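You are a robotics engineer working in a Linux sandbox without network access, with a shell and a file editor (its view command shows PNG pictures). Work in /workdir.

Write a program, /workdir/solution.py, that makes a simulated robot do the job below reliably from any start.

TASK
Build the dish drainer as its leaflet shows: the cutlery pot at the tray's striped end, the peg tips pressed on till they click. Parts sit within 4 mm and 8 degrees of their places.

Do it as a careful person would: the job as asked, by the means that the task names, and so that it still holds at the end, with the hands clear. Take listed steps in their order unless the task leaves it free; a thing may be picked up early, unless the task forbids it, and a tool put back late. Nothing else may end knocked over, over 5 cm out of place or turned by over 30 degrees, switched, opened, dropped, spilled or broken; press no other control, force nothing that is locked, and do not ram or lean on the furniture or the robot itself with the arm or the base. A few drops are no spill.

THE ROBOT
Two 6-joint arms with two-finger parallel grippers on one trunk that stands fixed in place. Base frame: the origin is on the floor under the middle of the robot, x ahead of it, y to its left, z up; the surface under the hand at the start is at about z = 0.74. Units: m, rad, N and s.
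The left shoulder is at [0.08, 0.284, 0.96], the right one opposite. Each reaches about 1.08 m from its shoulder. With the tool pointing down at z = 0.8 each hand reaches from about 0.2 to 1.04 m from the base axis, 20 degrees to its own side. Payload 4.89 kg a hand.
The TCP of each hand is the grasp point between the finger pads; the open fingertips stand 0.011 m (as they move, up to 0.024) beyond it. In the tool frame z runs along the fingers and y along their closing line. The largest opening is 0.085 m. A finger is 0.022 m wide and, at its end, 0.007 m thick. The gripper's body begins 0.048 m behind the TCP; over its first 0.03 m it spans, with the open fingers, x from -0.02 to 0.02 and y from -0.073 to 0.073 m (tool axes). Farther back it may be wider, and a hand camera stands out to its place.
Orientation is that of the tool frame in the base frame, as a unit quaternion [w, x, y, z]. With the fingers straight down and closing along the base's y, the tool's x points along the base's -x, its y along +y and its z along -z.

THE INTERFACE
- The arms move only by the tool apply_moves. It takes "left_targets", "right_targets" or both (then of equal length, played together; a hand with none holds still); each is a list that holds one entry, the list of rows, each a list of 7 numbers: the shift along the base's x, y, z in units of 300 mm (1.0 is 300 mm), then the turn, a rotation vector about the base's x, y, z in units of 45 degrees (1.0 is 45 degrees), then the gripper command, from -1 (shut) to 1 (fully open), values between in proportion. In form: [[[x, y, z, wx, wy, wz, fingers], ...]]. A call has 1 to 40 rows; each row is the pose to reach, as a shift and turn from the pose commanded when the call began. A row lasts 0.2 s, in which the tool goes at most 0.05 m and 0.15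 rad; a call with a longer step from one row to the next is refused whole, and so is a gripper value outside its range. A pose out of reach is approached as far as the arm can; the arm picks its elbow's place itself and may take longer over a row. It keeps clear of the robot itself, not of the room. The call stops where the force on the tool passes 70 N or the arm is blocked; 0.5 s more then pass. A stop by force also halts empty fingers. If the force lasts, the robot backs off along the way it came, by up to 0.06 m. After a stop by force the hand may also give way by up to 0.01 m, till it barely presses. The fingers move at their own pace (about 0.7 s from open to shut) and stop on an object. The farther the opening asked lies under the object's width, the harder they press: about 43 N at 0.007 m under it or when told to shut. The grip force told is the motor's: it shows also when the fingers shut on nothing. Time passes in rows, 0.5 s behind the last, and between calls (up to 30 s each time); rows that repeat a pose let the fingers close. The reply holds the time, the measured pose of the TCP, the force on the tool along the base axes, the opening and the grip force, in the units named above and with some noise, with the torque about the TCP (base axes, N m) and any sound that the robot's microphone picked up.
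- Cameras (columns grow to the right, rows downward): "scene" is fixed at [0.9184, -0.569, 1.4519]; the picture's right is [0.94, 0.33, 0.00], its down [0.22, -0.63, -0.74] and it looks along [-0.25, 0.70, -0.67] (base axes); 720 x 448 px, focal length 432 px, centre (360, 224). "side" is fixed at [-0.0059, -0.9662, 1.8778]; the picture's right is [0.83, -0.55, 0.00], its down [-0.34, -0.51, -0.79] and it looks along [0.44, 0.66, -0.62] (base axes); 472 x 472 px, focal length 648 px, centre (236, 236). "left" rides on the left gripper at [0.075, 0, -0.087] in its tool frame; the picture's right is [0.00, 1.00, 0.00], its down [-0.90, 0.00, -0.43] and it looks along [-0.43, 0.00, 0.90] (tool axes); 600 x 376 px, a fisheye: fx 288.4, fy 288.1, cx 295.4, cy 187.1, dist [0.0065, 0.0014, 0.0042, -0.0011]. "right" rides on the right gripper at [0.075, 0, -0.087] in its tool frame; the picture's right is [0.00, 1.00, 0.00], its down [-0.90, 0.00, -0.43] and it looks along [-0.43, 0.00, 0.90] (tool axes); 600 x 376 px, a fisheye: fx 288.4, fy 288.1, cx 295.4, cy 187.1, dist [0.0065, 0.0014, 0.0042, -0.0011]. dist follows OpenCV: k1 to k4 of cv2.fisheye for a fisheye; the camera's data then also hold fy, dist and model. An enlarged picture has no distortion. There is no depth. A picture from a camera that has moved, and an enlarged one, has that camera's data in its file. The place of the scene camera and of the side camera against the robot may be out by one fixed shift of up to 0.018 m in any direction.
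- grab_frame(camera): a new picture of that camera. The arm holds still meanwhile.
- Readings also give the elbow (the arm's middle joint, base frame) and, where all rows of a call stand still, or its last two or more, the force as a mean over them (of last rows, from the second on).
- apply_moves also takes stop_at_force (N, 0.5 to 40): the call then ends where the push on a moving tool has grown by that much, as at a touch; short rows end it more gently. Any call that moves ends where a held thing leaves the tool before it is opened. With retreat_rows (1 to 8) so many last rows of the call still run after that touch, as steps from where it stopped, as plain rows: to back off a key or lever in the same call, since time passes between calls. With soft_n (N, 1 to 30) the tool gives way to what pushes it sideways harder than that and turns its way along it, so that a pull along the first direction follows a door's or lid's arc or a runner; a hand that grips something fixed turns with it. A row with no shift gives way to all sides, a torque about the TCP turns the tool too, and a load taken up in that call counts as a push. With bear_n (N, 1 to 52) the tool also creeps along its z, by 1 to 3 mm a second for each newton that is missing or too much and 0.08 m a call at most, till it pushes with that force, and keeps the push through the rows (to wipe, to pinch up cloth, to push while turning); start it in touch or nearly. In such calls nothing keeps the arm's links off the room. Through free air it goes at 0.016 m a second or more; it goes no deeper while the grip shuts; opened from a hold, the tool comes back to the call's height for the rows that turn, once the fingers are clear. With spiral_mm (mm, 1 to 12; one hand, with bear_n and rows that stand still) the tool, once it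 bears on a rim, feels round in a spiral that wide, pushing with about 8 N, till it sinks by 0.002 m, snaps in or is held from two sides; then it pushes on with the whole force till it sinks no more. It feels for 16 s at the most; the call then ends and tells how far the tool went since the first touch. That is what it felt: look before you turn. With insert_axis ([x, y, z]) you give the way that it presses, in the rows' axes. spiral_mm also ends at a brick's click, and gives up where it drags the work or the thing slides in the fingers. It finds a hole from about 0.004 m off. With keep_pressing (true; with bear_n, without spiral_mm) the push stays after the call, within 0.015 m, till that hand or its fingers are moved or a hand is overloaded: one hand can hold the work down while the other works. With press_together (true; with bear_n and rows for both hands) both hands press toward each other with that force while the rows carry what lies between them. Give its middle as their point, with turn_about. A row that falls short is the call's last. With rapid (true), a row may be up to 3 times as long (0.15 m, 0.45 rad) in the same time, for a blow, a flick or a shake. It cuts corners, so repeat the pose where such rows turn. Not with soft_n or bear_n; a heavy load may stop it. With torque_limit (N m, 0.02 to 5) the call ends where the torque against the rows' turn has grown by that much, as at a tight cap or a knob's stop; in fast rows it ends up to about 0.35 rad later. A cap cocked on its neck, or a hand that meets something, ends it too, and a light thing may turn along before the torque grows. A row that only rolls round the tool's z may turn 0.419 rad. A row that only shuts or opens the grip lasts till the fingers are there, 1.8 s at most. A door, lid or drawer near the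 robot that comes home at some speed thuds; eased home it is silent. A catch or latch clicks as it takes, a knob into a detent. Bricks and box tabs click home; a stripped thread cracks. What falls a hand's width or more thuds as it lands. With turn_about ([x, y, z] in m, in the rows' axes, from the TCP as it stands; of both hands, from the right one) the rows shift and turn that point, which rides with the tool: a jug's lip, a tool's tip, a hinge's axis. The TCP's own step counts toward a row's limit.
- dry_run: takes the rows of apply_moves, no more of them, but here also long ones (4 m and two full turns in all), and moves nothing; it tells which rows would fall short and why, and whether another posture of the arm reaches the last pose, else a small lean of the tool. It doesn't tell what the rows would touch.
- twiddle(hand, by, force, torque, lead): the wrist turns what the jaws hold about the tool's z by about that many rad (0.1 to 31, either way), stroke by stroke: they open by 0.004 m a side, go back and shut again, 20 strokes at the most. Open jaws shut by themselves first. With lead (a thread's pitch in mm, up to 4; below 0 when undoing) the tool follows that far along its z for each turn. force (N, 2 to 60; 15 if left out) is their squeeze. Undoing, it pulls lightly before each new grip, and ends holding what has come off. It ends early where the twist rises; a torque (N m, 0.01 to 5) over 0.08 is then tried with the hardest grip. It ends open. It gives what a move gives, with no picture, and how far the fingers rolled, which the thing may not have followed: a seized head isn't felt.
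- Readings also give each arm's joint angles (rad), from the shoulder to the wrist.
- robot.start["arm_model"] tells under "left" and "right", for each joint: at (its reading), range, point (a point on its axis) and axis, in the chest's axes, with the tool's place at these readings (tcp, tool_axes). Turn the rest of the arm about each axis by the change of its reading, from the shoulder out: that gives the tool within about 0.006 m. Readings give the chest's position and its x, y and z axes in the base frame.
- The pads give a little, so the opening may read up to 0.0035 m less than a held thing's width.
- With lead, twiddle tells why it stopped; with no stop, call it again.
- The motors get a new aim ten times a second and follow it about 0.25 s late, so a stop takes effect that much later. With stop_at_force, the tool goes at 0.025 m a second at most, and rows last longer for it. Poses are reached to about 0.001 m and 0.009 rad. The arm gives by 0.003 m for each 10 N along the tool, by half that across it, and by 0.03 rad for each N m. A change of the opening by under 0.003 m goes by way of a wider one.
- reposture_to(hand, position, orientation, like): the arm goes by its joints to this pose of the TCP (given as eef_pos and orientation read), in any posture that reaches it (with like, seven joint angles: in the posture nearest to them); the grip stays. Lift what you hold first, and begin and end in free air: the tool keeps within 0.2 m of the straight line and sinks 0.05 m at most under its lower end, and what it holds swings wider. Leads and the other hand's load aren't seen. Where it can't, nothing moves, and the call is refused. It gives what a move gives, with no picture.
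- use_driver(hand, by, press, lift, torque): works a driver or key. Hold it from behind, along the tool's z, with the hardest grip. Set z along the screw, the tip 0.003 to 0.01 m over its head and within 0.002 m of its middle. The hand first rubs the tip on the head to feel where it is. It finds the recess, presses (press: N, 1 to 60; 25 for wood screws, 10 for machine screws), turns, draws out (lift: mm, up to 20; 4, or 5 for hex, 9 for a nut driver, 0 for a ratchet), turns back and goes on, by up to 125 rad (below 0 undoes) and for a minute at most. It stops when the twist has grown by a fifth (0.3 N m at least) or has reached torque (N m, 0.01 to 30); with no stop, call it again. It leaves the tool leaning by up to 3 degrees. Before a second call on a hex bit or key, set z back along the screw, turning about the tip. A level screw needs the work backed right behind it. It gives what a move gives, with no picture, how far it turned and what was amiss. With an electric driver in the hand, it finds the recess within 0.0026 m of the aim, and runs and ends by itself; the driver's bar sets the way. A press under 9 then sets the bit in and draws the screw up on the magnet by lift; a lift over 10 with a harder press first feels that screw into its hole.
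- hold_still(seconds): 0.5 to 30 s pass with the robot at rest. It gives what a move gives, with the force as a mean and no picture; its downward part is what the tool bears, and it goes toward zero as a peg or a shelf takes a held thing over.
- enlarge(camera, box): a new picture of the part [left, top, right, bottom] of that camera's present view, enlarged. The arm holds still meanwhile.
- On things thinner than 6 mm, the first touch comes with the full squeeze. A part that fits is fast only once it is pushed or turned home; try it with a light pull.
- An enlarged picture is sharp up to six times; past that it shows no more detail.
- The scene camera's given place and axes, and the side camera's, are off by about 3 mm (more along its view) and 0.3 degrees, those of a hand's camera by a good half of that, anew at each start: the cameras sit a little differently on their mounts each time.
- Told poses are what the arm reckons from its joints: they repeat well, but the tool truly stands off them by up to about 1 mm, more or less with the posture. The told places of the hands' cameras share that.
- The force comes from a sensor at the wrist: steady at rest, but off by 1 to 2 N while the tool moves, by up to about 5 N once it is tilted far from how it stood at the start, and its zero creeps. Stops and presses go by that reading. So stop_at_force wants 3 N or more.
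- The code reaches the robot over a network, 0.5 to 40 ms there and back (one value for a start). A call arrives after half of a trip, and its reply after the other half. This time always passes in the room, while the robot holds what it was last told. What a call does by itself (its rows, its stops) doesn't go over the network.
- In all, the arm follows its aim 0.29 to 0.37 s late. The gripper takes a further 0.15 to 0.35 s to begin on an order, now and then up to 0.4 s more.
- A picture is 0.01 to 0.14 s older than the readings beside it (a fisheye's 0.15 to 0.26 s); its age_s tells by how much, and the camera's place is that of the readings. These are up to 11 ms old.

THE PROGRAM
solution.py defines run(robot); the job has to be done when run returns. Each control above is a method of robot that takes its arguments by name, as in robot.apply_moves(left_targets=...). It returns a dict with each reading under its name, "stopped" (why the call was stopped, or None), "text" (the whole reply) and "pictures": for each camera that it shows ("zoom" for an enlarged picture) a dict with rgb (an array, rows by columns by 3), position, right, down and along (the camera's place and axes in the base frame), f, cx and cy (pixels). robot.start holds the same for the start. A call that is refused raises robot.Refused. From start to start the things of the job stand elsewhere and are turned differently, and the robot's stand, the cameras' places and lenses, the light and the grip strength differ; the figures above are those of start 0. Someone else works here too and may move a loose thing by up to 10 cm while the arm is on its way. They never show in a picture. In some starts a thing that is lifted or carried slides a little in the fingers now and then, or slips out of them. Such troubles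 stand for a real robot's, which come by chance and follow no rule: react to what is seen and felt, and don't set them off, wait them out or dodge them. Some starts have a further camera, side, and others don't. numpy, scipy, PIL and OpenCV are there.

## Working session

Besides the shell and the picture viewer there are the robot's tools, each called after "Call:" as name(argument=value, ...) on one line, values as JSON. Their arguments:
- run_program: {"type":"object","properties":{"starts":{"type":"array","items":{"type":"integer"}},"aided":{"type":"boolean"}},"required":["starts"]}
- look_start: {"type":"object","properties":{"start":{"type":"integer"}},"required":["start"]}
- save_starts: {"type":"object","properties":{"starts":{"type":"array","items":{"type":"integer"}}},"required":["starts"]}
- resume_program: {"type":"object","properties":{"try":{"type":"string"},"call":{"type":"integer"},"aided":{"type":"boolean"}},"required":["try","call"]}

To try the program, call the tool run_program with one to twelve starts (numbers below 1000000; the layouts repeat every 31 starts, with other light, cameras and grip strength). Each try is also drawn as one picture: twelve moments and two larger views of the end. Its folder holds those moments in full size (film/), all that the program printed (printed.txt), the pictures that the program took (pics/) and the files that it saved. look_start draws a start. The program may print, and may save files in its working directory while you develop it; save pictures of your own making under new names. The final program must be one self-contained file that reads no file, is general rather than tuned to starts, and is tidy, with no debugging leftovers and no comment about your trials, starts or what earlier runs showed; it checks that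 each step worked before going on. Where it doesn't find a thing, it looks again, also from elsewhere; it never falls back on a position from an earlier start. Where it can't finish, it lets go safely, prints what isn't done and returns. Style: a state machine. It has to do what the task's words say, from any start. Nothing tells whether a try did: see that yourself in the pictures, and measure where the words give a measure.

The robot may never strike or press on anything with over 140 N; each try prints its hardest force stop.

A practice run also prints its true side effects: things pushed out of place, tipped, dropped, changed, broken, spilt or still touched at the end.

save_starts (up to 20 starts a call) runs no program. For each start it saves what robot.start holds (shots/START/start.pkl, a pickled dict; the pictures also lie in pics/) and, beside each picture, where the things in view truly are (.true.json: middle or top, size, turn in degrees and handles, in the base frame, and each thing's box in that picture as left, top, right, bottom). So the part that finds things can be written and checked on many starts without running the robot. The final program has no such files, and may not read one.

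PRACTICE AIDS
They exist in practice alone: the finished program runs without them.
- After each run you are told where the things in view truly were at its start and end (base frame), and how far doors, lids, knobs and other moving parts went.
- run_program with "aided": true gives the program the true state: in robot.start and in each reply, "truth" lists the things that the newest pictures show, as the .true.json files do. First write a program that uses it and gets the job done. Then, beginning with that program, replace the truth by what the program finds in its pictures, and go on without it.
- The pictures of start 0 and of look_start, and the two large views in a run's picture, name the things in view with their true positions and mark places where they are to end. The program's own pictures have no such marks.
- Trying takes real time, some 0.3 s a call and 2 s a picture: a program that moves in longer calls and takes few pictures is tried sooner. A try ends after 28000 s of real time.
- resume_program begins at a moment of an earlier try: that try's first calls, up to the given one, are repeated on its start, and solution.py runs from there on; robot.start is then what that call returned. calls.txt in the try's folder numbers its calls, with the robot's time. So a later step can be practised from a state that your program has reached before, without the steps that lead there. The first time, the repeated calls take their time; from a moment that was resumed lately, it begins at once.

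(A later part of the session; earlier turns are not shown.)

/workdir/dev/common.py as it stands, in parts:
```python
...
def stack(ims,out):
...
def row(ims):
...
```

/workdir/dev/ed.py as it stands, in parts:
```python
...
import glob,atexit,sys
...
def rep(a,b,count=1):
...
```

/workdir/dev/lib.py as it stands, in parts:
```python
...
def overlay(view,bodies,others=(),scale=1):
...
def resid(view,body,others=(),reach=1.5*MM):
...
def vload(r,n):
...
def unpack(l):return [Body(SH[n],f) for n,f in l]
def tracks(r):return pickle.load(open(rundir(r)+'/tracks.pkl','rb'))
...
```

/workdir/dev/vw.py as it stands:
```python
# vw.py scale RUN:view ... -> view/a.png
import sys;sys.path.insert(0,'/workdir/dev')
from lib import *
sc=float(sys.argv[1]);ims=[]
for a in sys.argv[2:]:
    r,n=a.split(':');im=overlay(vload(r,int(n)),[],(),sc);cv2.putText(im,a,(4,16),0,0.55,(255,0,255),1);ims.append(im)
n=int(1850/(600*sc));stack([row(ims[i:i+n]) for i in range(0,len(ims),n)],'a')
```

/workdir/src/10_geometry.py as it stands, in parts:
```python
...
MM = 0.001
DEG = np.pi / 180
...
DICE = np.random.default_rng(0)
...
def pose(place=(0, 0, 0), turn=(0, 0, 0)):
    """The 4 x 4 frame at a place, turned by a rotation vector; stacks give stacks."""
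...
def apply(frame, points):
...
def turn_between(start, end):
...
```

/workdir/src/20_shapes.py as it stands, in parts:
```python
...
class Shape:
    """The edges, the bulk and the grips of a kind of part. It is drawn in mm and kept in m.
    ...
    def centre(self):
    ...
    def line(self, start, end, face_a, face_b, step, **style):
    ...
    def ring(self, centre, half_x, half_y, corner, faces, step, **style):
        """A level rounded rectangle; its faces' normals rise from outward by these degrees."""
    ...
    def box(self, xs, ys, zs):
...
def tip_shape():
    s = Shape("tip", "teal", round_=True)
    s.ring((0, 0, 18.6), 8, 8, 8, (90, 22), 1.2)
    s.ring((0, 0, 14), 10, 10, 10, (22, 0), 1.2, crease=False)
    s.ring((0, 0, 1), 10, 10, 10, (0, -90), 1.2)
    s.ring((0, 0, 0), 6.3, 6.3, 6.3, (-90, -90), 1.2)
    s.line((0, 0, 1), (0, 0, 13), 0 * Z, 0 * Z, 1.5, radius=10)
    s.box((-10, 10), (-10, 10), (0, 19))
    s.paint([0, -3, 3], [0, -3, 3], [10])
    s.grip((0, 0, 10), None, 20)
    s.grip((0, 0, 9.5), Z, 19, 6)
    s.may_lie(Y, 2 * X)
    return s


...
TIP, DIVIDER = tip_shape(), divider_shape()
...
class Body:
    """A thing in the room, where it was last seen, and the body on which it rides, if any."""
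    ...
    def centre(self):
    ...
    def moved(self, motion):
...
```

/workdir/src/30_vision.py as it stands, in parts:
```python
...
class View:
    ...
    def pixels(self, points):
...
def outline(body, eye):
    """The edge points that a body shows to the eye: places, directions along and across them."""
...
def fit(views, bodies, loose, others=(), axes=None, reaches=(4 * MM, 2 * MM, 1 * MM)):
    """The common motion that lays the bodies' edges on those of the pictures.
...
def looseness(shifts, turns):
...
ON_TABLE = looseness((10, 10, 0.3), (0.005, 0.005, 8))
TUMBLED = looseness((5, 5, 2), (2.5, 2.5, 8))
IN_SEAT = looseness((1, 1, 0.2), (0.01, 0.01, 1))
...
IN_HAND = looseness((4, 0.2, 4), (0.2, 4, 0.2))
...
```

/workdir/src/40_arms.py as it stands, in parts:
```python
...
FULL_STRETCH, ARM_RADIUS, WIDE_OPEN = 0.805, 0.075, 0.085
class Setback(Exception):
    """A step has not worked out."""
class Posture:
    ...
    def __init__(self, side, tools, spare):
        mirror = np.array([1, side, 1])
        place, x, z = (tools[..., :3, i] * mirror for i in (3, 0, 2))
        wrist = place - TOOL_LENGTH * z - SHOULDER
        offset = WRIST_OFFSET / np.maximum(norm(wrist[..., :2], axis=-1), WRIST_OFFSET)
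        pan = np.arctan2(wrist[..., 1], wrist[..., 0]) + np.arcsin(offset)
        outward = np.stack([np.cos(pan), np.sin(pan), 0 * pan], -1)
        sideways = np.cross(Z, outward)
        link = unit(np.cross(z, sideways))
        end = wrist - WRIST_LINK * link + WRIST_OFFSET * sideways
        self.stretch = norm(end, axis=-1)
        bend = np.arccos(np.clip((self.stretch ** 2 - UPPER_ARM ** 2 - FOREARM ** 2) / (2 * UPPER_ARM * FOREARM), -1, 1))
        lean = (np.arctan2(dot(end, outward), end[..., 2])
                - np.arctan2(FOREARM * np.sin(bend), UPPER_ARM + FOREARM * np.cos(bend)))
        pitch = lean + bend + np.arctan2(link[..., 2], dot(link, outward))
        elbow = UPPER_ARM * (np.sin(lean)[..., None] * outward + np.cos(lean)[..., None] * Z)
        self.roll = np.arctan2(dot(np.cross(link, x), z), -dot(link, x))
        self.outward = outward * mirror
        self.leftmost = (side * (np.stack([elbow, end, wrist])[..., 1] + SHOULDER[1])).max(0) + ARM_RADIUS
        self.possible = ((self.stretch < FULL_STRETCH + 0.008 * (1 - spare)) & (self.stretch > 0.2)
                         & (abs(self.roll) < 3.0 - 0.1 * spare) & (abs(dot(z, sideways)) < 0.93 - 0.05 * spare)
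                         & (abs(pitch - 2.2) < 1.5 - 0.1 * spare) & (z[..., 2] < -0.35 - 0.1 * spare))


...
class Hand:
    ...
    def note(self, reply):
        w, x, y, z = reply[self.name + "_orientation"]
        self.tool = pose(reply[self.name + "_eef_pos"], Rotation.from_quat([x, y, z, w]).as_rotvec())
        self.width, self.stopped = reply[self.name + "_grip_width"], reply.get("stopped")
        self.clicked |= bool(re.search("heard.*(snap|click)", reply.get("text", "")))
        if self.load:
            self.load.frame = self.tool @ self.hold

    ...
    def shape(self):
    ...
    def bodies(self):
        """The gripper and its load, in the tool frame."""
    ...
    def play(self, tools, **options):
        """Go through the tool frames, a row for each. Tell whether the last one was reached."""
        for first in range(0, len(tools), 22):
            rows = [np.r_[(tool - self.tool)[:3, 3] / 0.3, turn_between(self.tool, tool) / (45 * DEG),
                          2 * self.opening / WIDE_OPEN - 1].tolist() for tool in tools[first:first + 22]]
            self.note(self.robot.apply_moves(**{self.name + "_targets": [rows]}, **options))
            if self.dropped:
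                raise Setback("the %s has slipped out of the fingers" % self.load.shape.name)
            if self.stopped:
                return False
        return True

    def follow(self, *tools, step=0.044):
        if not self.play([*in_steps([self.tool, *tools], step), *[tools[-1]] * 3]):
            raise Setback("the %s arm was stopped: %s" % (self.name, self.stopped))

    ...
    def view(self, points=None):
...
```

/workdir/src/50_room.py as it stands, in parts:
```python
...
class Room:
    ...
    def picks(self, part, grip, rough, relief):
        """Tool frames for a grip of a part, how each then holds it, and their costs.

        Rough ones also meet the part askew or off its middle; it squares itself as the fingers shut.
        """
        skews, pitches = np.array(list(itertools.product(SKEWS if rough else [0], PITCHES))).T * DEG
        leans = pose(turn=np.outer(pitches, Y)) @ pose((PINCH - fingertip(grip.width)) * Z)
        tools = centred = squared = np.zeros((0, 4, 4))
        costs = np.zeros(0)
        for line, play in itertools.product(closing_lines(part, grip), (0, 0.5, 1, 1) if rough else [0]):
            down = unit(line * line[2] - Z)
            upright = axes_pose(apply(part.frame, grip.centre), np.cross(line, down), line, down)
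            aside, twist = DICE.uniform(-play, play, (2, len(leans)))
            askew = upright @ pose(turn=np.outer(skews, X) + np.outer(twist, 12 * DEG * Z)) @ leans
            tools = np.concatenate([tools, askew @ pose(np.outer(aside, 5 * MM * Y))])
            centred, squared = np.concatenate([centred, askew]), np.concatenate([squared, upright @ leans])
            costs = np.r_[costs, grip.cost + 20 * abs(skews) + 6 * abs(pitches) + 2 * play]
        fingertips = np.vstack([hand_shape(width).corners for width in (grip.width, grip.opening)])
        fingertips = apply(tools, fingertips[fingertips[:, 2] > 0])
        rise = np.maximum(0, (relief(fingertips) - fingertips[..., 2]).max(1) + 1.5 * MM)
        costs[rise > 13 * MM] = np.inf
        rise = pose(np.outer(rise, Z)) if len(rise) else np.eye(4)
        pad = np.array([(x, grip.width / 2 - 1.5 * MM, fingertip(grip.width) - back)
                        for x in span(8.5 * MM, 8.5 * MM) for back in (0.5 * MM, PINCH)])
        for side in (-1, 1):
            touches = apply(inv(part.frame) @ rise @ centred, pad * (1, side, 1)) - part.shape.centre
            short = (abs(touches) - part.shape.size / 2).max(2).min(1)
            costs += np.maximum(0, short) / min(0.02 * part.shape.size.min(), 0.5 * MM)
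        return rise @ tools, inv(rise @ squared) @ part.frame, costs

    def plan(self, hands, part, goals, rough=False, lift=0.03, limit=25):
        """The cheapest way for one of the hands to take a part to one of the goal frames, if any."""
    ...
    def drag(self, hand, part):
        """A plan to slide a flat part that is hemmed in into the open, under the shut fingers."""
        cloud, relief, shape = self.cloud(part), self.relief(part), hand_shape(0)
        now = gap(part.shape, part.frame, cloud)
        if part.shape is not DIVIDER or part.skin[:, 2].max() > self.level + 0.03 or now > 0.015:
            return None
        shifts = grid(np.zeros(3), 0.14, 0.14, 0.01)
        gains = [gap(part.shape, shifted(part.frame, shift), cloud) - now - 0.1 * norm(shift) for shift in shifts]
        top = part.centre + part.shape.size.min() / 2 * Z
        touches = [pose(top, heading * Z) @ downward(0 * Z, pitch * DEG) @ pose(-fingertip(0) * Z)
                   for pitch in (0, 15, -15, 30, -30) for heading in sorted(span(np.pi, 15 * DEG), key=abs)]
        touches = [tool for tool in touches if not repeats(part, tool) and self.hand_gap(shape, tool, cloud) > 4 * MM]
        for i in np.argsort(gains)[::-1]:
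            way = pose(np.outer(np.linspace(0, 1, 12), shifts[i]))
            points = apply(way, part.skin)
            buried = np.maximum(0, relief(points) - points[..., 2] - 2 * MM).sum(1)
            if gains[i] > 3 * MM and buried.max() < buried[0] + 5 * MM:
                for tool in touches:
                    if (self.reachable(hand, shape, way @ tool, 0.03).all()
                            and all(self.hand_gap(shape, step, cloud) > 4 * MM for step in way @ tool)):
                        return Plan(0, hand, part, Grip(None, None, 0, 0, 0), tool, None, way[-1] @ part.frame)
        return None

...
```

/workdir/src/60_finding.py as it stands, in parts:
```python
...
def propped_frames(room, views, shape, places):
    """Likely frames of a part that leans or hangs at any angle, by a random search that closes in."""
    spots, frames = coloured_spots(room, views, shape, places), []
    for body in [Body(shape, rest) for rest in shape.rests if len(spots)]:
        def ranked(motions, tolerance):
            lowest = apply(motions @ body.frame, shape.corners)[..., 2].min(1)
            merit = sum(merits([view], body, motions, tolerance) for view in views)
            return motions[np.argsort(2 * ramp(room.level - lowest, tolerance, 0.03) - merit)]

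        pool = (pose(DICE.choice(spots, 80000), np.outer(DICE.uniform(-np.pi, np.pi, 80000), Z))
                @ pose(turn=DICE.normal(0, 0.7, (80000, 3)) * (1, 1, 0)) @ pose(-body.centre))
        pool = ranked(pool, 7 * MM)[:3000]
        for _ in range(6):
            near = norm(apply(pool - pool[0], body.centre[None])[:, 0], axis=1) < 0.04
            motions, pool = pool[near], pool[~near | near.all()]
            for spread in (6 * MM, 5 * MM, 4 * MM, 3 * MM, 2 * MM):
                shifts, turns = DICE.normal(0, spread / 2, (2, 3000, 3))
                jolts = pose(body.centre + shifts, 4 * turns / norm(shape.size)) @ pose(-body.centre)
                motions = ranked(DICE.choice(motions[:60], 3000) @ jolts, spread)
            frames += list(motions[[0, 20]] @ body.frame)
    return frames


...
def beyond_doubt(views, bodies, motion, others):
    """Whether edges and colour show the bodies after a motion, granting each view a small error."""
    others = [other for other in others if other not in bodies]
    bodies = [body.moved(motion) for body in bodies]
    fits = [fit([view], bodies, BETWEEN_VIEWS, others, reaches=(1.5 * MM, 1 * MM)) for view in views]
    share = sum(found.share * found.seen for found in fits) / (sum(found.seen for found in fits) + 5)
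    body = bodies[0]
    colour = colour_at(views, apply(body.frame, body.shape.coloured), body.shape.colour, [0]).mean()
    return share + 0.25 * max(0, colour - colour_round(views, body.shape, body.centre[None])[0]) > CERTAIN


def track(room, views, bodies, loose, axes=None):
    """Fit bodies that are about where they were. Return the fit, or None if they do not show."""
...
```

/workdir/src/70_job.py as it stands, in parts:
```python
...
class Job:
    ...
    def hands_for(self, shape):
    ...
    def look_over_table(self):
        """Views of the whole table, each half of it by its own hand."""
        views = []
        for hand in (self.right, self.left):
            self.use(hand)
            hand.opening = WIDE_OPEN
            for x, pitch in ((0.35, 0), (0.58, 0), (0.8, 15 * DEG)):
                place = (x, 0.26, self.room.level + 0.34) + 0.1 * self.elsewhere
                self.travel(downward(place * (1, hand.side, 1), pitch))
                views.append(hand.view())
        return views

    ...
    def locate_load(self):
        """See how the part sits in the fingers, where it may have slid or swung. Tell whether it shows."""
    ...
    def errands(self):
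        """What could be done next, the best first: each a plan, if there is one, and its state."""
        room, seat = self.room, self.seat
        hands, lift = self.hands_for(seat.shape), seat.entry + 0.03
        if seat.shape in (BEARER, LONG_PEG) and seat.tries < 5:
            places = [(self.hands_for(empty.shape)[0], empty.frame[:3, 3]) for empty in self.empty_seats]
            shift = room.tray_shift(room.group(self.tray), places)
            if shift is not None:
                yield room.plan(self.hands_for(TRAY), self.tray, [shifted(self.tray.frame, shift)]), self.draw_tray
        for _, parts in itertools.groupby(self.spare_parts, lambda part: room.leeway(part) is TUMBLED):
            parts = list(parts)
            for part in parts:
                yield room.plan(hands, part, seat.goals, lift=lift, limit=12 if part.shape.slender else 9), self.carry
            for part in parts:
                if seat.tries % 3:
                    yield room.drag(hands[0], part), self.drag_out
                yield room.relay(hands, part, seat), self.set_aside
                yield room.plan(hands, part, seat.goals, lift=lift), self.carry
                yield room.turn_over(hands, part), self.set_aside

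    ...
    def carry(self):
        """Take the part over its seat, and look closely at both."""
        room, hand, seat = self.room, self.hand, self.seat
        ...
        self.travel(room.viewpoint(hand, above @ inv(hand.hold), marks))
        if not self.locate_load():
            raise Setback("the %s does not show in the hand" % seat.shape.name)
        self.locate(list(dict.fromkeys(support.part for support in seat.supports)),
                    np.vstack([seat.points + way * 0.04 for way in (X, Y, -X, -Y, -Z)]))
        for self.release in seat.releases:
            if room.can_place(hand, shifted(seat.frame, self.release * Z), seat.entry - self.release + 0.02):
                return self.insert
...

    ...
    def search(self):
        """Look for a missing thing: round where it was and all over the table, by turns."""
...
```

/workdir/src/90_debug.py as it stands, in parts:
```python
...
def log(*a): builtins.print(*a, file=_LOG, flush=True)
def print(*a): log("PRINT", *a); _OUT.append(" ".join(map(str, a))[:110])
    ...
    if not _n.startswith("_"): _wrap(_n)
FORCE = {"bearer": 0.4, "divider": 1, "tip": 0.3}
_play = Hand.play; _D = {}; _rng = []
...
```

View /workdir/view/a.png

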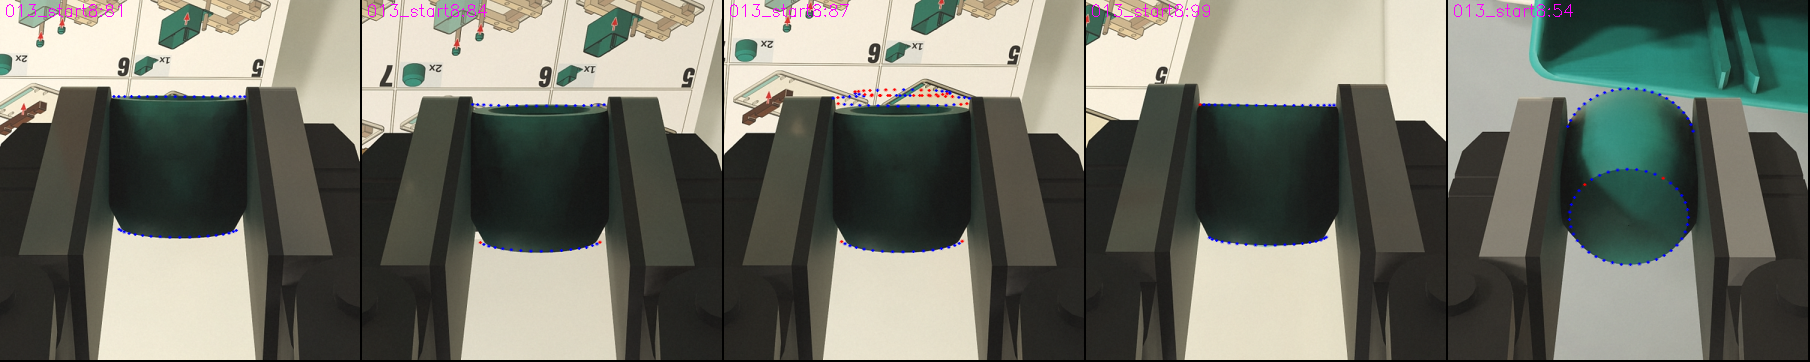

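```bash
cd /workdir; n=$(grep -n "steps farther" runs/013_start6/log.txt | head -1 | cut -d: -f1); sed -n "$((n-14)),$((n+8))p" runs/013_start6/log.txt | cut -c1-260; grep -l "steps farther" runs/*/log.txt
```

```text
     c375 t776 l n11  [675.5 379.2 958.8] F [-1.   0.1 -0.4] w85.3 g0
     c377 t780 l n15  [435.3 459.7 960.4] F [0.1 0.8 0.1] w85.3 g0
   confirm#82 v140 divider starts 1 share 0.70 n376 [699.4 579.3 760.4] r[-87.6 -62.8  88. ]
CONFIRM divider
     c379 t785 l n20  [ 420.1  280.1 1360.4] F [-0.7  0.1 -0.6] w85.3 g0
     c380 t790 r n22  [ 798.  -641.4  960.6] F [0.6 0.8 1. ] w84.7 g0
     c381 t791 r n4  [ 798.4 -640.7  959.4] F [0.3 0.7 0.3] w84.7 g0
     c383 t794 r n10  [ 828.8 -560.7  960.6] F [0.2 0.2 1.1] w84.7 g0
     c385 t797 r n10  [ 797.6 -481.5  960.2] F [0.9 0.5 1.1] w84.7 g0
   confirm#83 v143 divider starts 2 share 0.00 n0 [ 972.4 -147.1  743.4] r[-88.7   1.1  91.2]
CONFIRM divider
     c387 t802 r n22  [ 420.4 -279.8 1359.8] F [0.5 0.1 0.4] w84.7 g0
     c388 t803 r n2  [ 420.3 -279.7 1359.9] F [0.1 0.3 0.6] w84.7 g0
     c389 t807 l n22  [ 269.4  441.7 1034. ] F [0.1 0.1 0.2] w85.3 g0 left hand out of reach, approached as far as the arm can: row 16 (row 16: the arm would meet the robot's body; short by 0.029 m and 0.07 rad)
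PRINT Setback in confirm: row 1 steps farther than a row can; nothing moved.
RECOVER divider
     c390 t809 l n4  [ 269.2  441.7 1033.8] F [ 0.   0.2 -0.2] w85.3 g0
     c391 t810 l n6  [ 268.1  441.8 1040.1] F [-0.3 -0.2 -0.5] w85.3 g0 left hand out of reach, approached as far as the arm can: row 1 (row 1: the arm would meet the robot's body; short by 0.01 m and 0.0 rad)
RESUME divider
SEARCH divider
     c392 t814 l n20  [ 420.3  280.  1359.2] F [-1.2  0.3 -0.8] w85.3 g0
     c393 t819 r n22  [ 893.  -243.2  959.7] F [ 0.8 -0.2  1.2] w84.7 g0
     c394 t821 r n3  [ 893.8 -243.7  960.7] F [0.4 0.1 0.8] w84.7 g0
runs/013_start6/log.txt
```

```bash
cd /workdir; for f in runs/0{08,09,10,11,12,13}_start*/log.txt; do a=$(grep -c "has slipped" $f); b=$(grep -c FORCED $f); if [ $a -gt $b ]; then echo $f $(grep -E "has slipped|FORCED" $f | sed 's/PRINT Setback in \(.*\): the \(.*\) has.*/\2(\1)/; s/PRINT FORCED.*/F:/'); fi; done 2>/dev/null
```

```text
runs/009_start13/log.txt rail(grasp)
runs/009_start25/log.txt rail(grasp) rail(carry)
runs/009_start3/log.txt pot(carry)
runs/009_start8/log.txt pot(carry)
runs/010_start13/log.txt rail(grasp)
runs/010_start19/log.txt rail(set_aside) divider(carry)
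runs/011_start14/log.txt bearer(carry)
runs/012_start7/log.txt F: pot(carry) pot(set_aside) F: divider(carry)
runs/012_start8/log.txt bearer(carry) tip(carry) F: divider(carry)
runs/013_start14/log.txt pot(carry) F: divider(carry)
runs/013_start19/log.txt F: bearer(insert) F: divider(carry) divider(set_aside)
runs/013_start23/log.txt rail(carry) rail(grasp) rail(carry) tip(carry)
runs/013_start27/log.txt F: divider(carry) divider(set_aside)
runs/013_start3/log.txt F: bearer(carry) pot(grasp) F: tip(carry) tip(carry) F: divider(carry) divider(carry)
runs/013_start6/log.txt bearer(grasp) F: divider(grasp)
```

```bash
cd /workdir; grep -h "out of reach" runs/01[0-3]_start*/log.txt | sed 's/.*\] w[0-9.]* g[0-9]* //' | sed 's/row [0-9]*//g' | cut -c1-170 | sort | uniq -c | sort -rn | head -20; grep -h -B3 -A6 "Setback in insert: the bearer has" runs/013_start19/log.txt | cut -c1-200; cat dev/replan.py
```

```text
      3 left hand out of reach, approached as far as the arm can:  (: the arm would meet the robot's body; short by 0.005 m and 0.017 rad)
      1 right hand out of reach, approached as far as the arm can:  (: joint 3 at its end (1 is at the shoulder); short by 0.014 m and 0.0 rad)
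      1 left hand out of reach, approached as far as the arm can:  (: the arm would meet the robot's body; short by 0.029 m and 0.07 rad)
      1 left hand out of reach, approached as far as the arm can:  (: the arm would meet the robot's body; short by 0.015 m and 0.035 rad)
      1 left hand out of reach, approached as far as the arm can:  (: the arm would meet the robot's body; short by 0.012 m and 0.052 rad)
      1 left hand out of reach, approached as far as the arm can:  (: the arm would meet the robot's body; short by 0.01 m and 0.0 rad)
      1 left hand out of reach, approached as far as the arm can:  (: the arm would meet the robot's body; short by 0.007 m and 0.017 rad)
     c52 t107 l n11  [584.  178.1 809.2] F [ 0.1 -0.2 -0.2] w34.0 g0
PRINT FORCED bearer 7
     c53 t109 l n5  [584.1 178.1 809.2] F [ 0.1  0.  -0.3] w0.0 g30
PRINT Setback in insert: the bearer has slipped out of the fingers.
RECOVER bearer
     c54 t111 l n4  [584.1 178.1 809.2] F [ 0.1  0.  -0.3] w12.8 g0
     c55 t113 l n6  [583.8 179.3 859.4] F [ 0.   0.2 -0.4] w12.8 g0
RESUME bearer
SEARCH bearer
     c56 t116 l n12  [508.5  67.5 960.2] F [ 0.   0.3 -0.5] w12.8 g0
# replan.py RUN:trackidx ... : plan from a recorded moment (the tracked body is the loose part)
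import sys,time;sys.path.insert(0,'/workdir/dev')
from lib import *
from sim import *
for a in sys.argv[1:]:
    r,i=a.split(':');t=tracks(r)[int(i)];s=int(rundir(r).split('start')[-1])%31
    j=Job(Fake(pickle.load(open(f'shots/{s}/start.pkl','rb'))));R=j.room;R.lost=[]
    R.level,R.wall,R.front=pickle.load(open(rundir(r)+'/sightings.pkl','rb'))[-1][3]
    R.bodies=unpack(t[2]);p=unpack(t[1])[0].moved(t[5][0])
    tr=R.all(TRAY)[0];j.tray.frame=tr.frame;R.bodies[R.bodies.index(tr)]=j.tray
    for seat in j.seats:
        for b in R.all(seat.shape):
            if norm(b.centre-apply(seat.frame,seat.shape.centre))<0.008:seat.part=b;b.base=j.tray
    R.bodies.append(p);j.part=p;j.seat=j.ready_seats[0];j.seat.tries=0
    for h in(j.left,j.right):h.tool=downward(PARKING*(1,h.side,1))
    if p.shape is DIVIDER:tell_ends(R,[vload(r,t[0][-1])],p)
    t0=time.time();o=[]
    for it in range(5):
        try:j.choose()
        except Setback:o.append('NOPLAN');break
        q=j.plan;o.append('%s c%.0f tilt%.0f %s'%(j.errand.__name__,q.cost,angle(q.pick[:3,2],-Z)/DEG,((q.goal-p.frame)[:2,3]*1000).round()))
        if j.errand==j.carry:break
        p.frame=p.shape.fallen(q.goal);R.lower_to_table(p)
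    print(a,*o,'%.0fs'%(time.time()-t0),flush=True)
```

```bash
cd /workdir; for s in 6 14 13 3; do echo "== $s"; grep -E "confirm#|plan (div|tip)|PRINT" runs/013_start$s/log.txt | awk '/FORCED (div|tip)/{f=1} f' | head -9 | cut -c1-170; done; ls runs/013_start14 | grep -v "^v" | head -20
```

```text
== 6
PRINT FORCED divider 5
PRINT Setback in grasp: the divider has slipped out of the fingers.
   confirm#70 v101 divider starts 2 share 0.87 n60 [ 972.4 -147.1  743.4] r[-88.7   1.1  91.2]
PRINT Setback in choose: no hand can get at the divider.
   confirm#73 v107 divider starts 4 share 0.45 n24 [ 963.1 -149.8  760.4] r[-90.9 -19.4  98.6]
   confirm#74 v110 divider starts 1 share 0.29 n139 [728.1   8.4 786.2] r[-14.4   0.9  -1.5]
   confirm#75 v113 divider starts 1 share 0.20 n273 [ 752.5 -178.   745.5] r[89.8 -0.4  2.4]
   confirm#76 v116 divider starts 2 share 0.28 n223 [ 933.  -172.5  751.1] r[-173.6  -25.9  -10.2]
   confirm#77 v119 divider starts 1 share 0.62 n24 [942.3 -41.  752.5] r[-64.4  41.   33.1]
== 14
PRINT FORCED divider 16
PRINT Setback in carry: the divider has slipped out of the fingers.
   confirm#67 v95 divider starts 12 share 0.69 n396 [ 797.7 -117.2  754.7] r[-84.9 -26.1  89.4]
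PRINT Setback in choose: no hand can get at the divider.
   confirm#70 v101 divider starts 7 share 0.87 n415 [ 797.6 -116.5  754.8] r[-85.2 -30.2  90. ]
PRINT Setback in choose: no hand can get at the divider.
   confirm#73 v107 divider starts 10 share 0.86 n410 [ 797.4 -116.5  755.2] r[-85.2 -30.2  89.8]
PRINT Setback in choose: no hand can get at the divider.
   confirm#118 v155 divider starts 12 share 0.66 n425 [ 700.3 -125.4  755.1] r[95.  25.8 90.2]
== 13
PRINT FORCED tip 16
PRINT Setback in carry: the tip has slipped out of the fingers.
   confirm#50 v73 tip starts 3 share 0.32 n107 [772.7  34.9 796.9] r[165.1  89.4  43.3]
   confirm#51 v76 tip starts 7 share 0.94 n213 [736.3  -0.3 744. ] r[-0.4 -0.7  0.3]
   plan tip right cost 0.1 grip [ 0.  0. 10.] tilt 0 carry 20.4s goal [716.8  16.7 880.2] r[0. 0. 0.]
PRINT Setback in choose: no hand can get at the tip.
   confirm#60 v89 tip starts 5 share 0.90 n173 [736.6  -0.8 744.2] r[-0.5 -0.4 -0.3]
PRINT Setback in choose: no hand can get at the tip.
   confirm#63 v95 tip starts 3 share 0.72 n174 [924.7  48.4 755.8] r[ 7.6 24.8 -2.3]
== 3
PRINT FORCED tip 9
PRINT Setback in carry: the tip has slipped out of the fingers.
   confirm#66 v111 tip starts 7 share 0.88 n266 [ 690.9 -167.1  749.7] r[-40.8  86.1   4.9]
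   plan tip right cost 21.2 grip [ 0.  0. 10.] tilt 37 set_aside 14.3s goal [ 672.  -180.   744.3] r[30.  0.  0.]
   plan tip right cost 0.0 grip [ 0.  0. 10.] tilt 0 carry 0.0s goal [678.  -49.3 881.6] r[0. 0. 0.]
   plan tip right cost 0.1 grip [ 0.  0. 10.] tilt 0 carry 0.1s goal [645.6  45.9 881.7] r[0. 0. 0.]
PRINT Setback in carry: the tip has slipped out of the fingers.
   confirm#79 v131 tip starts 11 share 0.83 n272 [ 721.8 -260.4  739.3] r[ 0.3 -0.3  0.5]
   plan tip right cost 0.2 grip [ 0.  0. 10.] tilt 0 carry 0.1s goal [645.4  46.1 881.9] r[0. 0. 0.]
calls.txt
film
film.png
log.txt
pics
printed.txt
sightings.pkl
solution.py
tracks.pkl
```

```bash
cd /workdir/dev; python vw.py 0.75 013_start6:96 013_start6:100 013_start14:94 013_start14:91 013_start13:75 013_start13:69 013_start23:130 2>&1 | tail -3; grep -n "slipped" -A12 ../runs/013_start23/log.txt | grep -E "tip has|find#" | tail -3
```

```text
377:PRINT Setback in carry: the tip has slipped out of the fingers.
```

View /workdir/view/a.png

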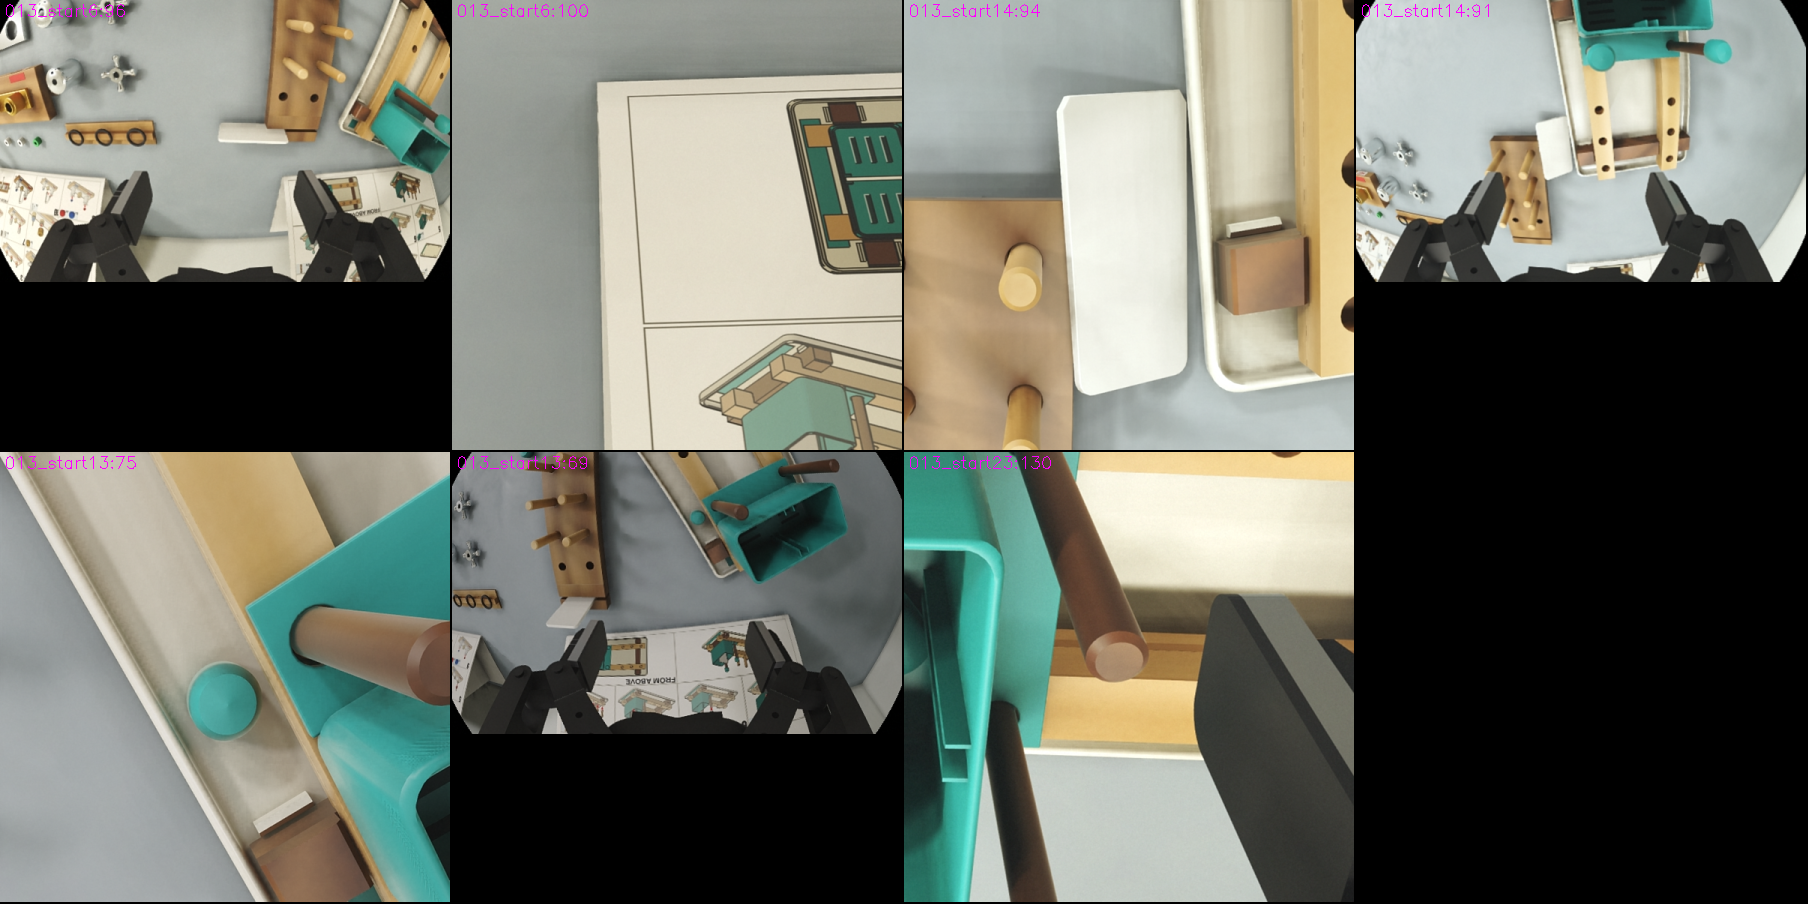

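```bash
cd /workdir/dev; cat > t1.py <<'E'
from lib import *
r='013_start8';T=tracks(r);ims=[]
for i in (80,97,98):
    t=T[i];v=vload(r,t[0][-1]);b=unpack(t[1])[0].moved(t[5][0])
    ray=b.centre-v.eye;b=b.moved(pose(ray*(0.750-b.centre[2])/ray[2]))
    p,c,o,s=resid(v,b)
    for z in (1,14,18.6):
        k=(abs(p[:,2]*1000-z)<0.05)&(abs(c[:,2])>0.7)&(s>0.5)
        if k.any():print(i,z,k.sum(),np.median(o[k]*np.sign(c[k,2]))*1000)
    k=(abs(c[:,2])<0.1)&(s>0.5);print(i,'r',k.sum(),np.mean(o[k]*np.sign((c[k]*p[k])[:,:2].sum(1)))*1000)
    u,w=v.pixels(b.centre);im=overlay(v,[b],(),2);u,w=int(2*u),int(2*w);ims.append(im[w-280:w+280,u-280:u+280])
stack([row(ims)],'a')
E
python t1.py
```

```text
80 1 22 -0.21501813654582033
80 18.6 22 0.1713344300431865
80 r 16 0.22198649782512805
97 1 42 -0.08232554979622364
97 18.6 15 0.4555287946547781
97 r 19 0.21830605247401097
98 1 22 -0.2415527597601925
98 18.6 18 0.24080267282468934
98 r 16 0.28356801273938415
```

View /workdir/view/a.png

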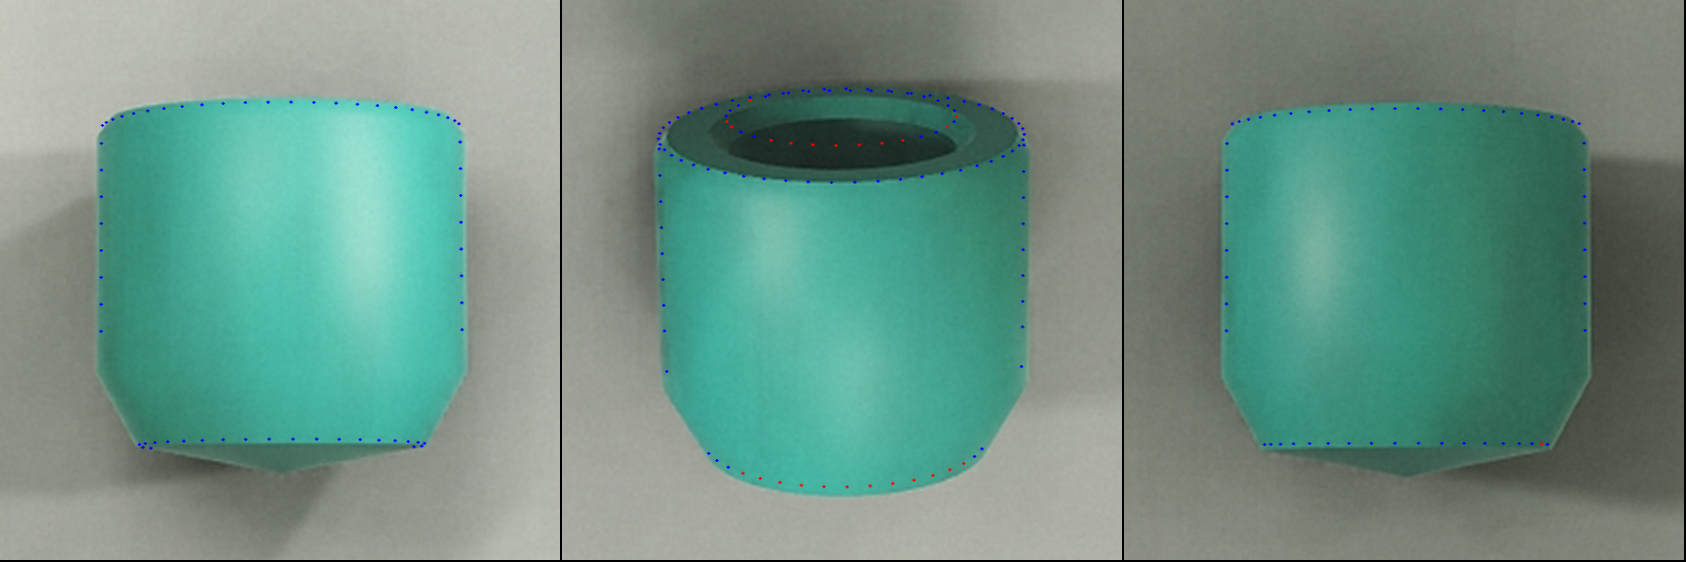

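```bash
cd /workdir/dev; grep -h -o '"name": "peg tip"[^}]*' ../shots/0/pics/*.true.json | head -1; cat > t1.py <<'E'
from lib import *
def mk(r,rt,z0,z1,z2):
    s = Shape("tip", "teal", round_=True)
    s.ring((0, 0, z2), rt, rt, rt, (80, 25), 1.2)
    s.ring((0, 0, z1), r, r, r, (25, 0), 1.2, crease=False)
    s.ring((0, 0, z0), r, r, r, (0, -90), 1.2)
    s.ring((0, 0, 0), 7.2, 7.2, 7.2, (-90, -90), 1.2)
    s.line((0, 0, 1), (0, 0, 14), 0 * Z, 0 * Z, 1.5, radius=r)
    s.box((-10, 10), (-10, 10), (0, 19));return s
cases=[]
for r in ['013_start%d'%s for s in (0,3,8,11,12,16,19,27)]:
    for i,t in enumerate(tracks(r)):
        if t[1][0][0]=='tip' and t[5] and t[5][1]>0.85 and len(t[0])<3:
            kind=[k for k,v in dict(table=ON_TABLE,hand=IN_HAND,seat=IN_SEAT,tumb=TUMBLED).items() if np.allclose(v,t[3])]
            if kind:cases.append((kind[0],[vload(r,n) for n in t[0]],t))
for par in [(10,8,1,14,18.6),(10.2,8.15,0.7,14.3,18.7),(10.2,8.1,0.6,14,18.5)]:
    S=mk(*par);out={}
    for k,vs,t in cases:
        b=Body(S,t[1][0][1]);f=fit(vs,[b],t[3] if k!='table' else looseness((10,10,3),(.01,.01,1)),unpack(t[2]),axes=t[4][0] if t[4] else None,reaches=(2*MM,1.5*MM,1*MM))
        out.setdefault(k,[]).append((f.share,(b.moved(f.motion).centre-b.centre)[2]*1000))
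    print(par,{k:(len(v),np.median(v,0).round(2).tolist()) for k,v in out.items()})
E
OMP_NUM_THREADS=1 python t1.py
```

```text
"name": "peg tip", "centre": [0.657, -0.155, 0.749], "size": [0.02, 0.02, 0.019], "yaw": -156.0, "tilt": 0, "foot_top_z": [0.74, 0.759], "box": [-16, 120, -2, 136]
(10, 8, 1, 14, 18.6) {'table': (22, [0.98, 0.93]), 'hand': (22, [0.97, 0.16]), 'seat': (14, [0.98, -0.04]), 'tumb': (4, [1.0, 0.98])}
(10.2, 8.15, 0.7, 14.3, 18.7) {'table': (22, [0.99, -1.73]), 'hand': (22, [0.96, -1.26]), 'seat': (14, [0.88, -0.12]), 'tumb': (4, [0.98, -1.44])}
(10.2, 8.1, 0.6, 14, 18.5) {'table': (22, [0.99, -1.04]), 'hand': (22, [0.97, -0.79]), 'seat': (14, [0.97, -0.13]), 'tumb': (4, [0.97, -0.93])}
```

```bash
cd /workdir; sed -n '370,$p' runs/013_start23/log.txt | grep -E "plan |PRINT|share 0\.[6-9].*tip|tip.*share 0\.[6-9]|tip\(1\)" | cut -c1-150 | uniq -c | head -40
```

```text
      1 PRINT Setback in carry: the tip has slipped out of the fingers.
      2 PRINT Setback in confirm: the tip does not show.
      1    confirm#82 v156 tip starts 8 share 0.60 n56 [603.9 -79.7 743.2] r[-9.2 65.9 81.7]
      1    confirm#84 v162 tip starts 2 share 0.64 n42 [580.2 -34.9 798.5] r[-179.4   25.7   94.8]
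      1 PRINT Setback in confirm: the tip does not show.
      1    confirm#87 v177 tip starts 3 share 0.64 n143 [ 836.4 -114.9  767. ] r[-2.3 32.5  1.3]
      2 PRINT Setback in confirm: the tip does not show.
      1    confirm#107 v240 tip starts 2 share 0.60 n153 [ 840.  -105.1  769.4] r[175.2  26.1 -90.6]
      3 PRINT Setback in confirm: the tip does not show.
      1    confirm#125 v294 tip starts 2 share 0.60 n65 [548.1 -11.1 786.3] r[104.7 -35.9  62.4]
      5 PRINT Setback in confirm: the tip does not show.
      1    confirm#164 v423 tip starts 2 share 0.70 n70 [ 646.5 -302.7  749.2] r[91.5 25.5 94.2]
      2 PRINT Setback in choose: no hand can get at the tip.
      2 PRINT Setback in confirm: the tip does not show.
      1 PRINT Setback in choose: no hand can get at the tip.
      1    confirm#192 v501 tip starts 3 share 0.91 n99 [ 657.4 -300.1  740.8] r[17.5 -4.9  3. ]
      1    plan divider right cost 0.4 grip [ 0.  0. 88.] tilt 0 carry 0.6s goal [608.3 -45.7 788.5] r[-91.9   0.    0. ]
      1    plan short peg right cost 0.0 grip [ 0.  0. 68.] tilt 0 carry 0.0s goal [563.5  78.7 766.8] r[0. 0. 0.]
      1    plan short peg right cost 0.0 grip [ 0.  0. 68.] tilt 0 carry 0.0s goal [663.9  74.4 766.5] r[0. 0. 0.]
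      1    plan short peg right cost 0.0 grip [ 0.  0. 68.] tilt 0 carry 0.0s goal [566.6 123.5 766.4] r[0. 0. 0.]
      1    plan short peg right cost 0.0 grip [ 0.  0. 68.] tilt 0 carry 0.0s goal [666.6 119.3 766.6] r[0. 0. 0.]
      1    plan short peg right cost 0.0 grip [ 0.  0. 68.] tilt 0 carry 0.0s goal [569.  169.  766.5] r[0. 0. 0.]
      1    plan short peg right cost 0.0 grip [ 0.  0. 68.] tilt 0 carry 0.0s goal [668.7 164.1 766.7] r[0. 0. 0.]
      1    plan tip right cost 4.0 grip [ 0.  0. 10.] tilt 5 carry 0.1s goal [560.8   3.6 880.6] r[0. 0. 0.]
      1    track#242 v552 tip(1) share 1.00 n82 d[-0.9 -0.8 -0.2] t[-3.6  2.  16.4] -> [ 656.1 -301.4  740.5] r[34.  -1.5  0.7]
      1    plan tip right cost 2.6 grip [ 0.  0. 10.] tilt 1 carry 0.1s goal [560.8   3.6 880.6] r[0. 0. 0.]
      1    track#243 v554 tip(1) share 0.95 n86 d[-0.   0.2  0.1] t[-0.   0.  -0.2] -> [ 656.1 -301.2  740.6] r[33.8 -1.5  0.7]
      1 PRINT Setback in grasp: the fingers did not get the tip.
      1 PRINT Not done, still to be fitted: tip, tip.
```

```bash
cd /workdir/dev; cat > t1.py <<'E'
from lib import *
def hue(v):
    r, g, b = np.moveaxis(np.log(cv2.GaussianBlur(v.rgb, (0, 0), 0.8) + 8), 2, 0)
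    red, yellow = r - g, g - b
    grey = (np.hypot(red, yellow) < 0.2) & (g > 4.4)
    if grey.mean()>0.03:red, yellow = red - np.median(red[grey]), yellow - np.median(yellow[grey])
    return np.arctan2(yellow,-red)/DEG,-red
v=vload('013_start23',552);h,c=hue(v);print('false',np.percentile(h[c>0.2],[5,25,50,75,95]))
for s in (0,3,6,8,11,12,13,14,16,19,27):
    r='013_start%d'%s
    t=[t for t in tracks(r) if t[1][0][0]=='tip'][0];v=vload(r,t[0][-1]);h,c=hue(v)
    t=[t for t in tracks(r) if t[1][0][0]=='pot'][0];v=vload(r,t[0][-1]);h2,c2=hue(v)
    print(s,np.percentile(h[c>0.2],[5,50,95]),np.percentile(h2[c2>0.2],[5,50,95]))
E
OMP_NUM_THREADS=1 python t1.py; python vw.py 0.6 013_start23:552 013_start23:551 013_start23:423
```

```text
false [ 4.14  4.65  5.4   9.05 12.78]
0 [ 2.44  3.39 10.12] [2.37 5.3  9.62]
3 [2.11 3.14 7.31] [ 2.06  5.82 12.26]
6 [2.95 3.61 9.38] [ 3.2   5.61 10.86]
8 [2.29 3.4  9.65] [1.92 3.74 8.64]
11 [2.63 3.44 7.56] [ 2.9   6.02 12.66]
12 [ 2.78  3.71 11.19] [ 2.88  5.76 12.11]
13 [2.33 3.08 5.98] [ 2.18  5.1  13.86]
14 [2.59 3.37 8.61] [ 2.84  6.3  13.62]
16 [2.53 3.54 9.44] [ 1.33  5.17 16.82]
19 [1.11 2.84 5.56] [ 1.7   7.11 13.24]
27 [ 2.66  3.63 10.39] [ 2.1   5.26 12.35]
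```

View /workdir/view/a.png

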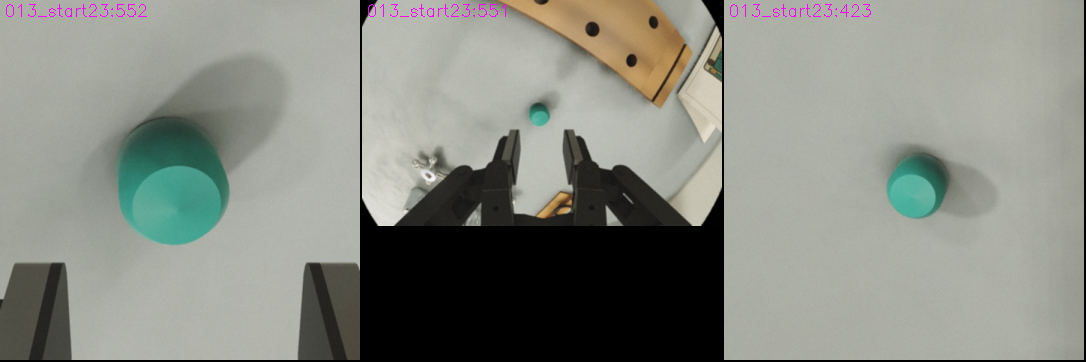

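```bash
cd /workdir/dev; cat > e1.py <<'E'
from ed import *
rep('''    s.ring((0, 0, 18.6), 8, 8, 8, (90, 22), 1.2)
    s.ring((0, 0, 14), 10, 10, 10, (22, 0), 1.2, crease=False)
    s.ring((0, 0, 1), 10, 10, 10, (0, -90), 1.2)
    s.ring((0, 0, 0), 6.3, 6.3, 6.3, (-90, -90), 1.2)
    s.line((0, 0, 1), (0, 0, 13), 0 * Z, 0 * Z, 1.5, radius=10)
''','''    for z, r, faces in ((0, 7.2, (-90, -90)), (0.8, 10.1, (-90, 0)), (14, 10.1, (0, 24)), (18.6, 8.05, (24, 90))):
        s.ring((0, 0, z), r, r, r, faces, 1.2, crease=faces != (0, 24))
    s.line((0, 0, 1), (0, 0, 14), 0 * Z, 0 * Z, 1.5, radius=10.1)
''')
rep('''        for first in range(0, len(tools), 22):
            rows = [np.r_[(tool - self.tool)[:3, 3] / 0.3, turn_between(self.tool, tool) / (45 * DEG),
                          2 * self.opening / WIDE_OPEN - 1].tolist() for tool in tools[first:first + 22]]
''','''        for chunk in (tools[first:first + 22] for first in range(0, len(tools), 22)):
            rows = [np.r_[(tool - self.tool)[:3, 3] / 0.3, turn_between(self.tool, tool) / (45 * DEG),
                          2 * self.opening / WIDE_OPEN - 1].tolist() for tool in chunk]
''')
rep('''            if self.stopped:
                return False
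        return True
''','''            if self.stopped or ("out of reach" in self.text and norm((chunk[-1] - self.tool)[:3, 3]) > 5 * MM):
                return False
        return True
''')
rep('''        self.width, self.stopped = reply[self.name + "_grip_width"], reply.get("stopped")
        self.clicked |= bool(re.search("heard.*(snap|click)", reply.get("text", "")))
''','''        self.width, self.stopped, self.text = reply[self.name + "_grip_width"], reply.get("stopped"), reply.get("text", "")
        self.clicked |= bool(re.search("heard.*(snap|click)", self.text))
''')
rep('''raise Setback("the %s arm was stopped: %s" % (self.name, self.stopped))''','''raise Setback("the %s arm was stopped: %s" % (self.name, self.stopped or "out of reach"))''')
rep('''        self.possible = ((self.stretch < FULL_STRETCH + 0.008 * (1 - spare)) & (self.stretch > 0.2)
''','''        self.possible = ((self.stretch < FULL_STRETCH + 0.008 * (1 - spare)) & (self.stretch > 0.2) & (offset < 0.55)
''')
rep('''                place = (x, 0.26, self.room.level + 0.34) + 0.1 * self.elsewhere
''','''                place = np.maximum((x, 0.26, self.room.level + 0.34) + 0.1 * self.elsewhere, 0.35 * X)
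''')
rep('''                yield room.plan(hands, part, seat.goals, lift=lift, limit=12 if part.shape.slender else 9), self.carry
''','''                yield room.plan(hands, part, seat.goals, lift=lift, limit=easy), self.carry
''')
rep('''        hands, lift = self.hands_for(seat.shape), seat.entry + 0.03
''','''        hands, lift = self.hands_for(seat.shape), seat.entry + 0.03
        easy = 12 if seat.shape.slender else 4 if seat.shape is TIP else 9
''')
rep('''        if not self.locate_load():
            raise Setback("the %s does not show in the hand" % seat.shape.name)
''','''        if not self.locate_load():
            if abs(hand.width - hand.held_width) > 1.5 * MM:
                return self.unload
            raise Setback("the %s does not show in the hand" % seat.shape.name)
''')
rep('''    share = sum(found.share * found.seen for found in fits) / (sum(found.seen for found in fits) + 5)
    body = bodies[0]
''','''    body = bodies[0]
    if any(other.shape is body.shape and norm(other.centre - body.centre) < 0.015 for other in others):
        return False
    whole = sum(len(outline(body, view.eye)[0]) for view in views)
    share = sum(found.share * found.seen for found in fits) / max(sum(found.seen for found in fits) + 5, whole / 5)
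''')
rep('''    for body in [Body(shape, rest) for rest in shape.rests if len(spots)]:
''','''    for body in [Body(shape, rest) for rest in [*shape.rests, pose(turn=np.pi / 2 * Y)] if len(spots)]:
''')
rep('''            aside, twist = DICE.uniform(-play, play, (2, len(leans)))
            askew = upright @ pose(turn=np.outer(skews, X) + np.outer(twist, 12 * DEG * Z)) @ leans
            tools = np.concatenate([tools, askew @ pose(np.outer(aside, 5 * MM * Y))])
            centred, squared = np.concatenate([centred, askew]), np.concatenate([squared, upright @ leans])
''','''            aside, ahead, twist = DICE.uniform(-play, play, (3, len(leans)))
            on_pads = leans @ pose(np.outer(ahead, 6 * MM * X))
            askew = upright @ pose(turn=np.outer(skews, X) + np.outer(twist, 12 * DEG * Z)) @ on_pads
            tools = np.concatenate([tools, askew @ pose(np.outer(aside, 5 * MM * Y))])
            centred, squared = np.concatenate([centred, askew]), np.concatenate([squared, upright @ on_pads])
''')
rep('''            points = apply(way, part.skin)
            buried''','''            points = apply(way, part.centre + 0.8 * (part.skin - part.centre))
            buried''')
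rep('FORCE = {"bearer": 0.4, "divider": 1, "tip": 0.3}','FORCE = {}')
E
python e1.py; cd ..; OMP_NUM_THREADS=1 python dev/replan.py 013_start14:70 013_start13:60 2>&1 | tail
```

```text
013_start14:70 drag_out c0 tilt0 [140.  30.] set_aside c6 tilt0 [-233.  -78.] carry c10 tilt38 [-59. 148.] 9s
013_start13:60 set_aside c12 tilt45 [-167. -179.] carry c0 tilt0 [ 95. 282.] 4s
```

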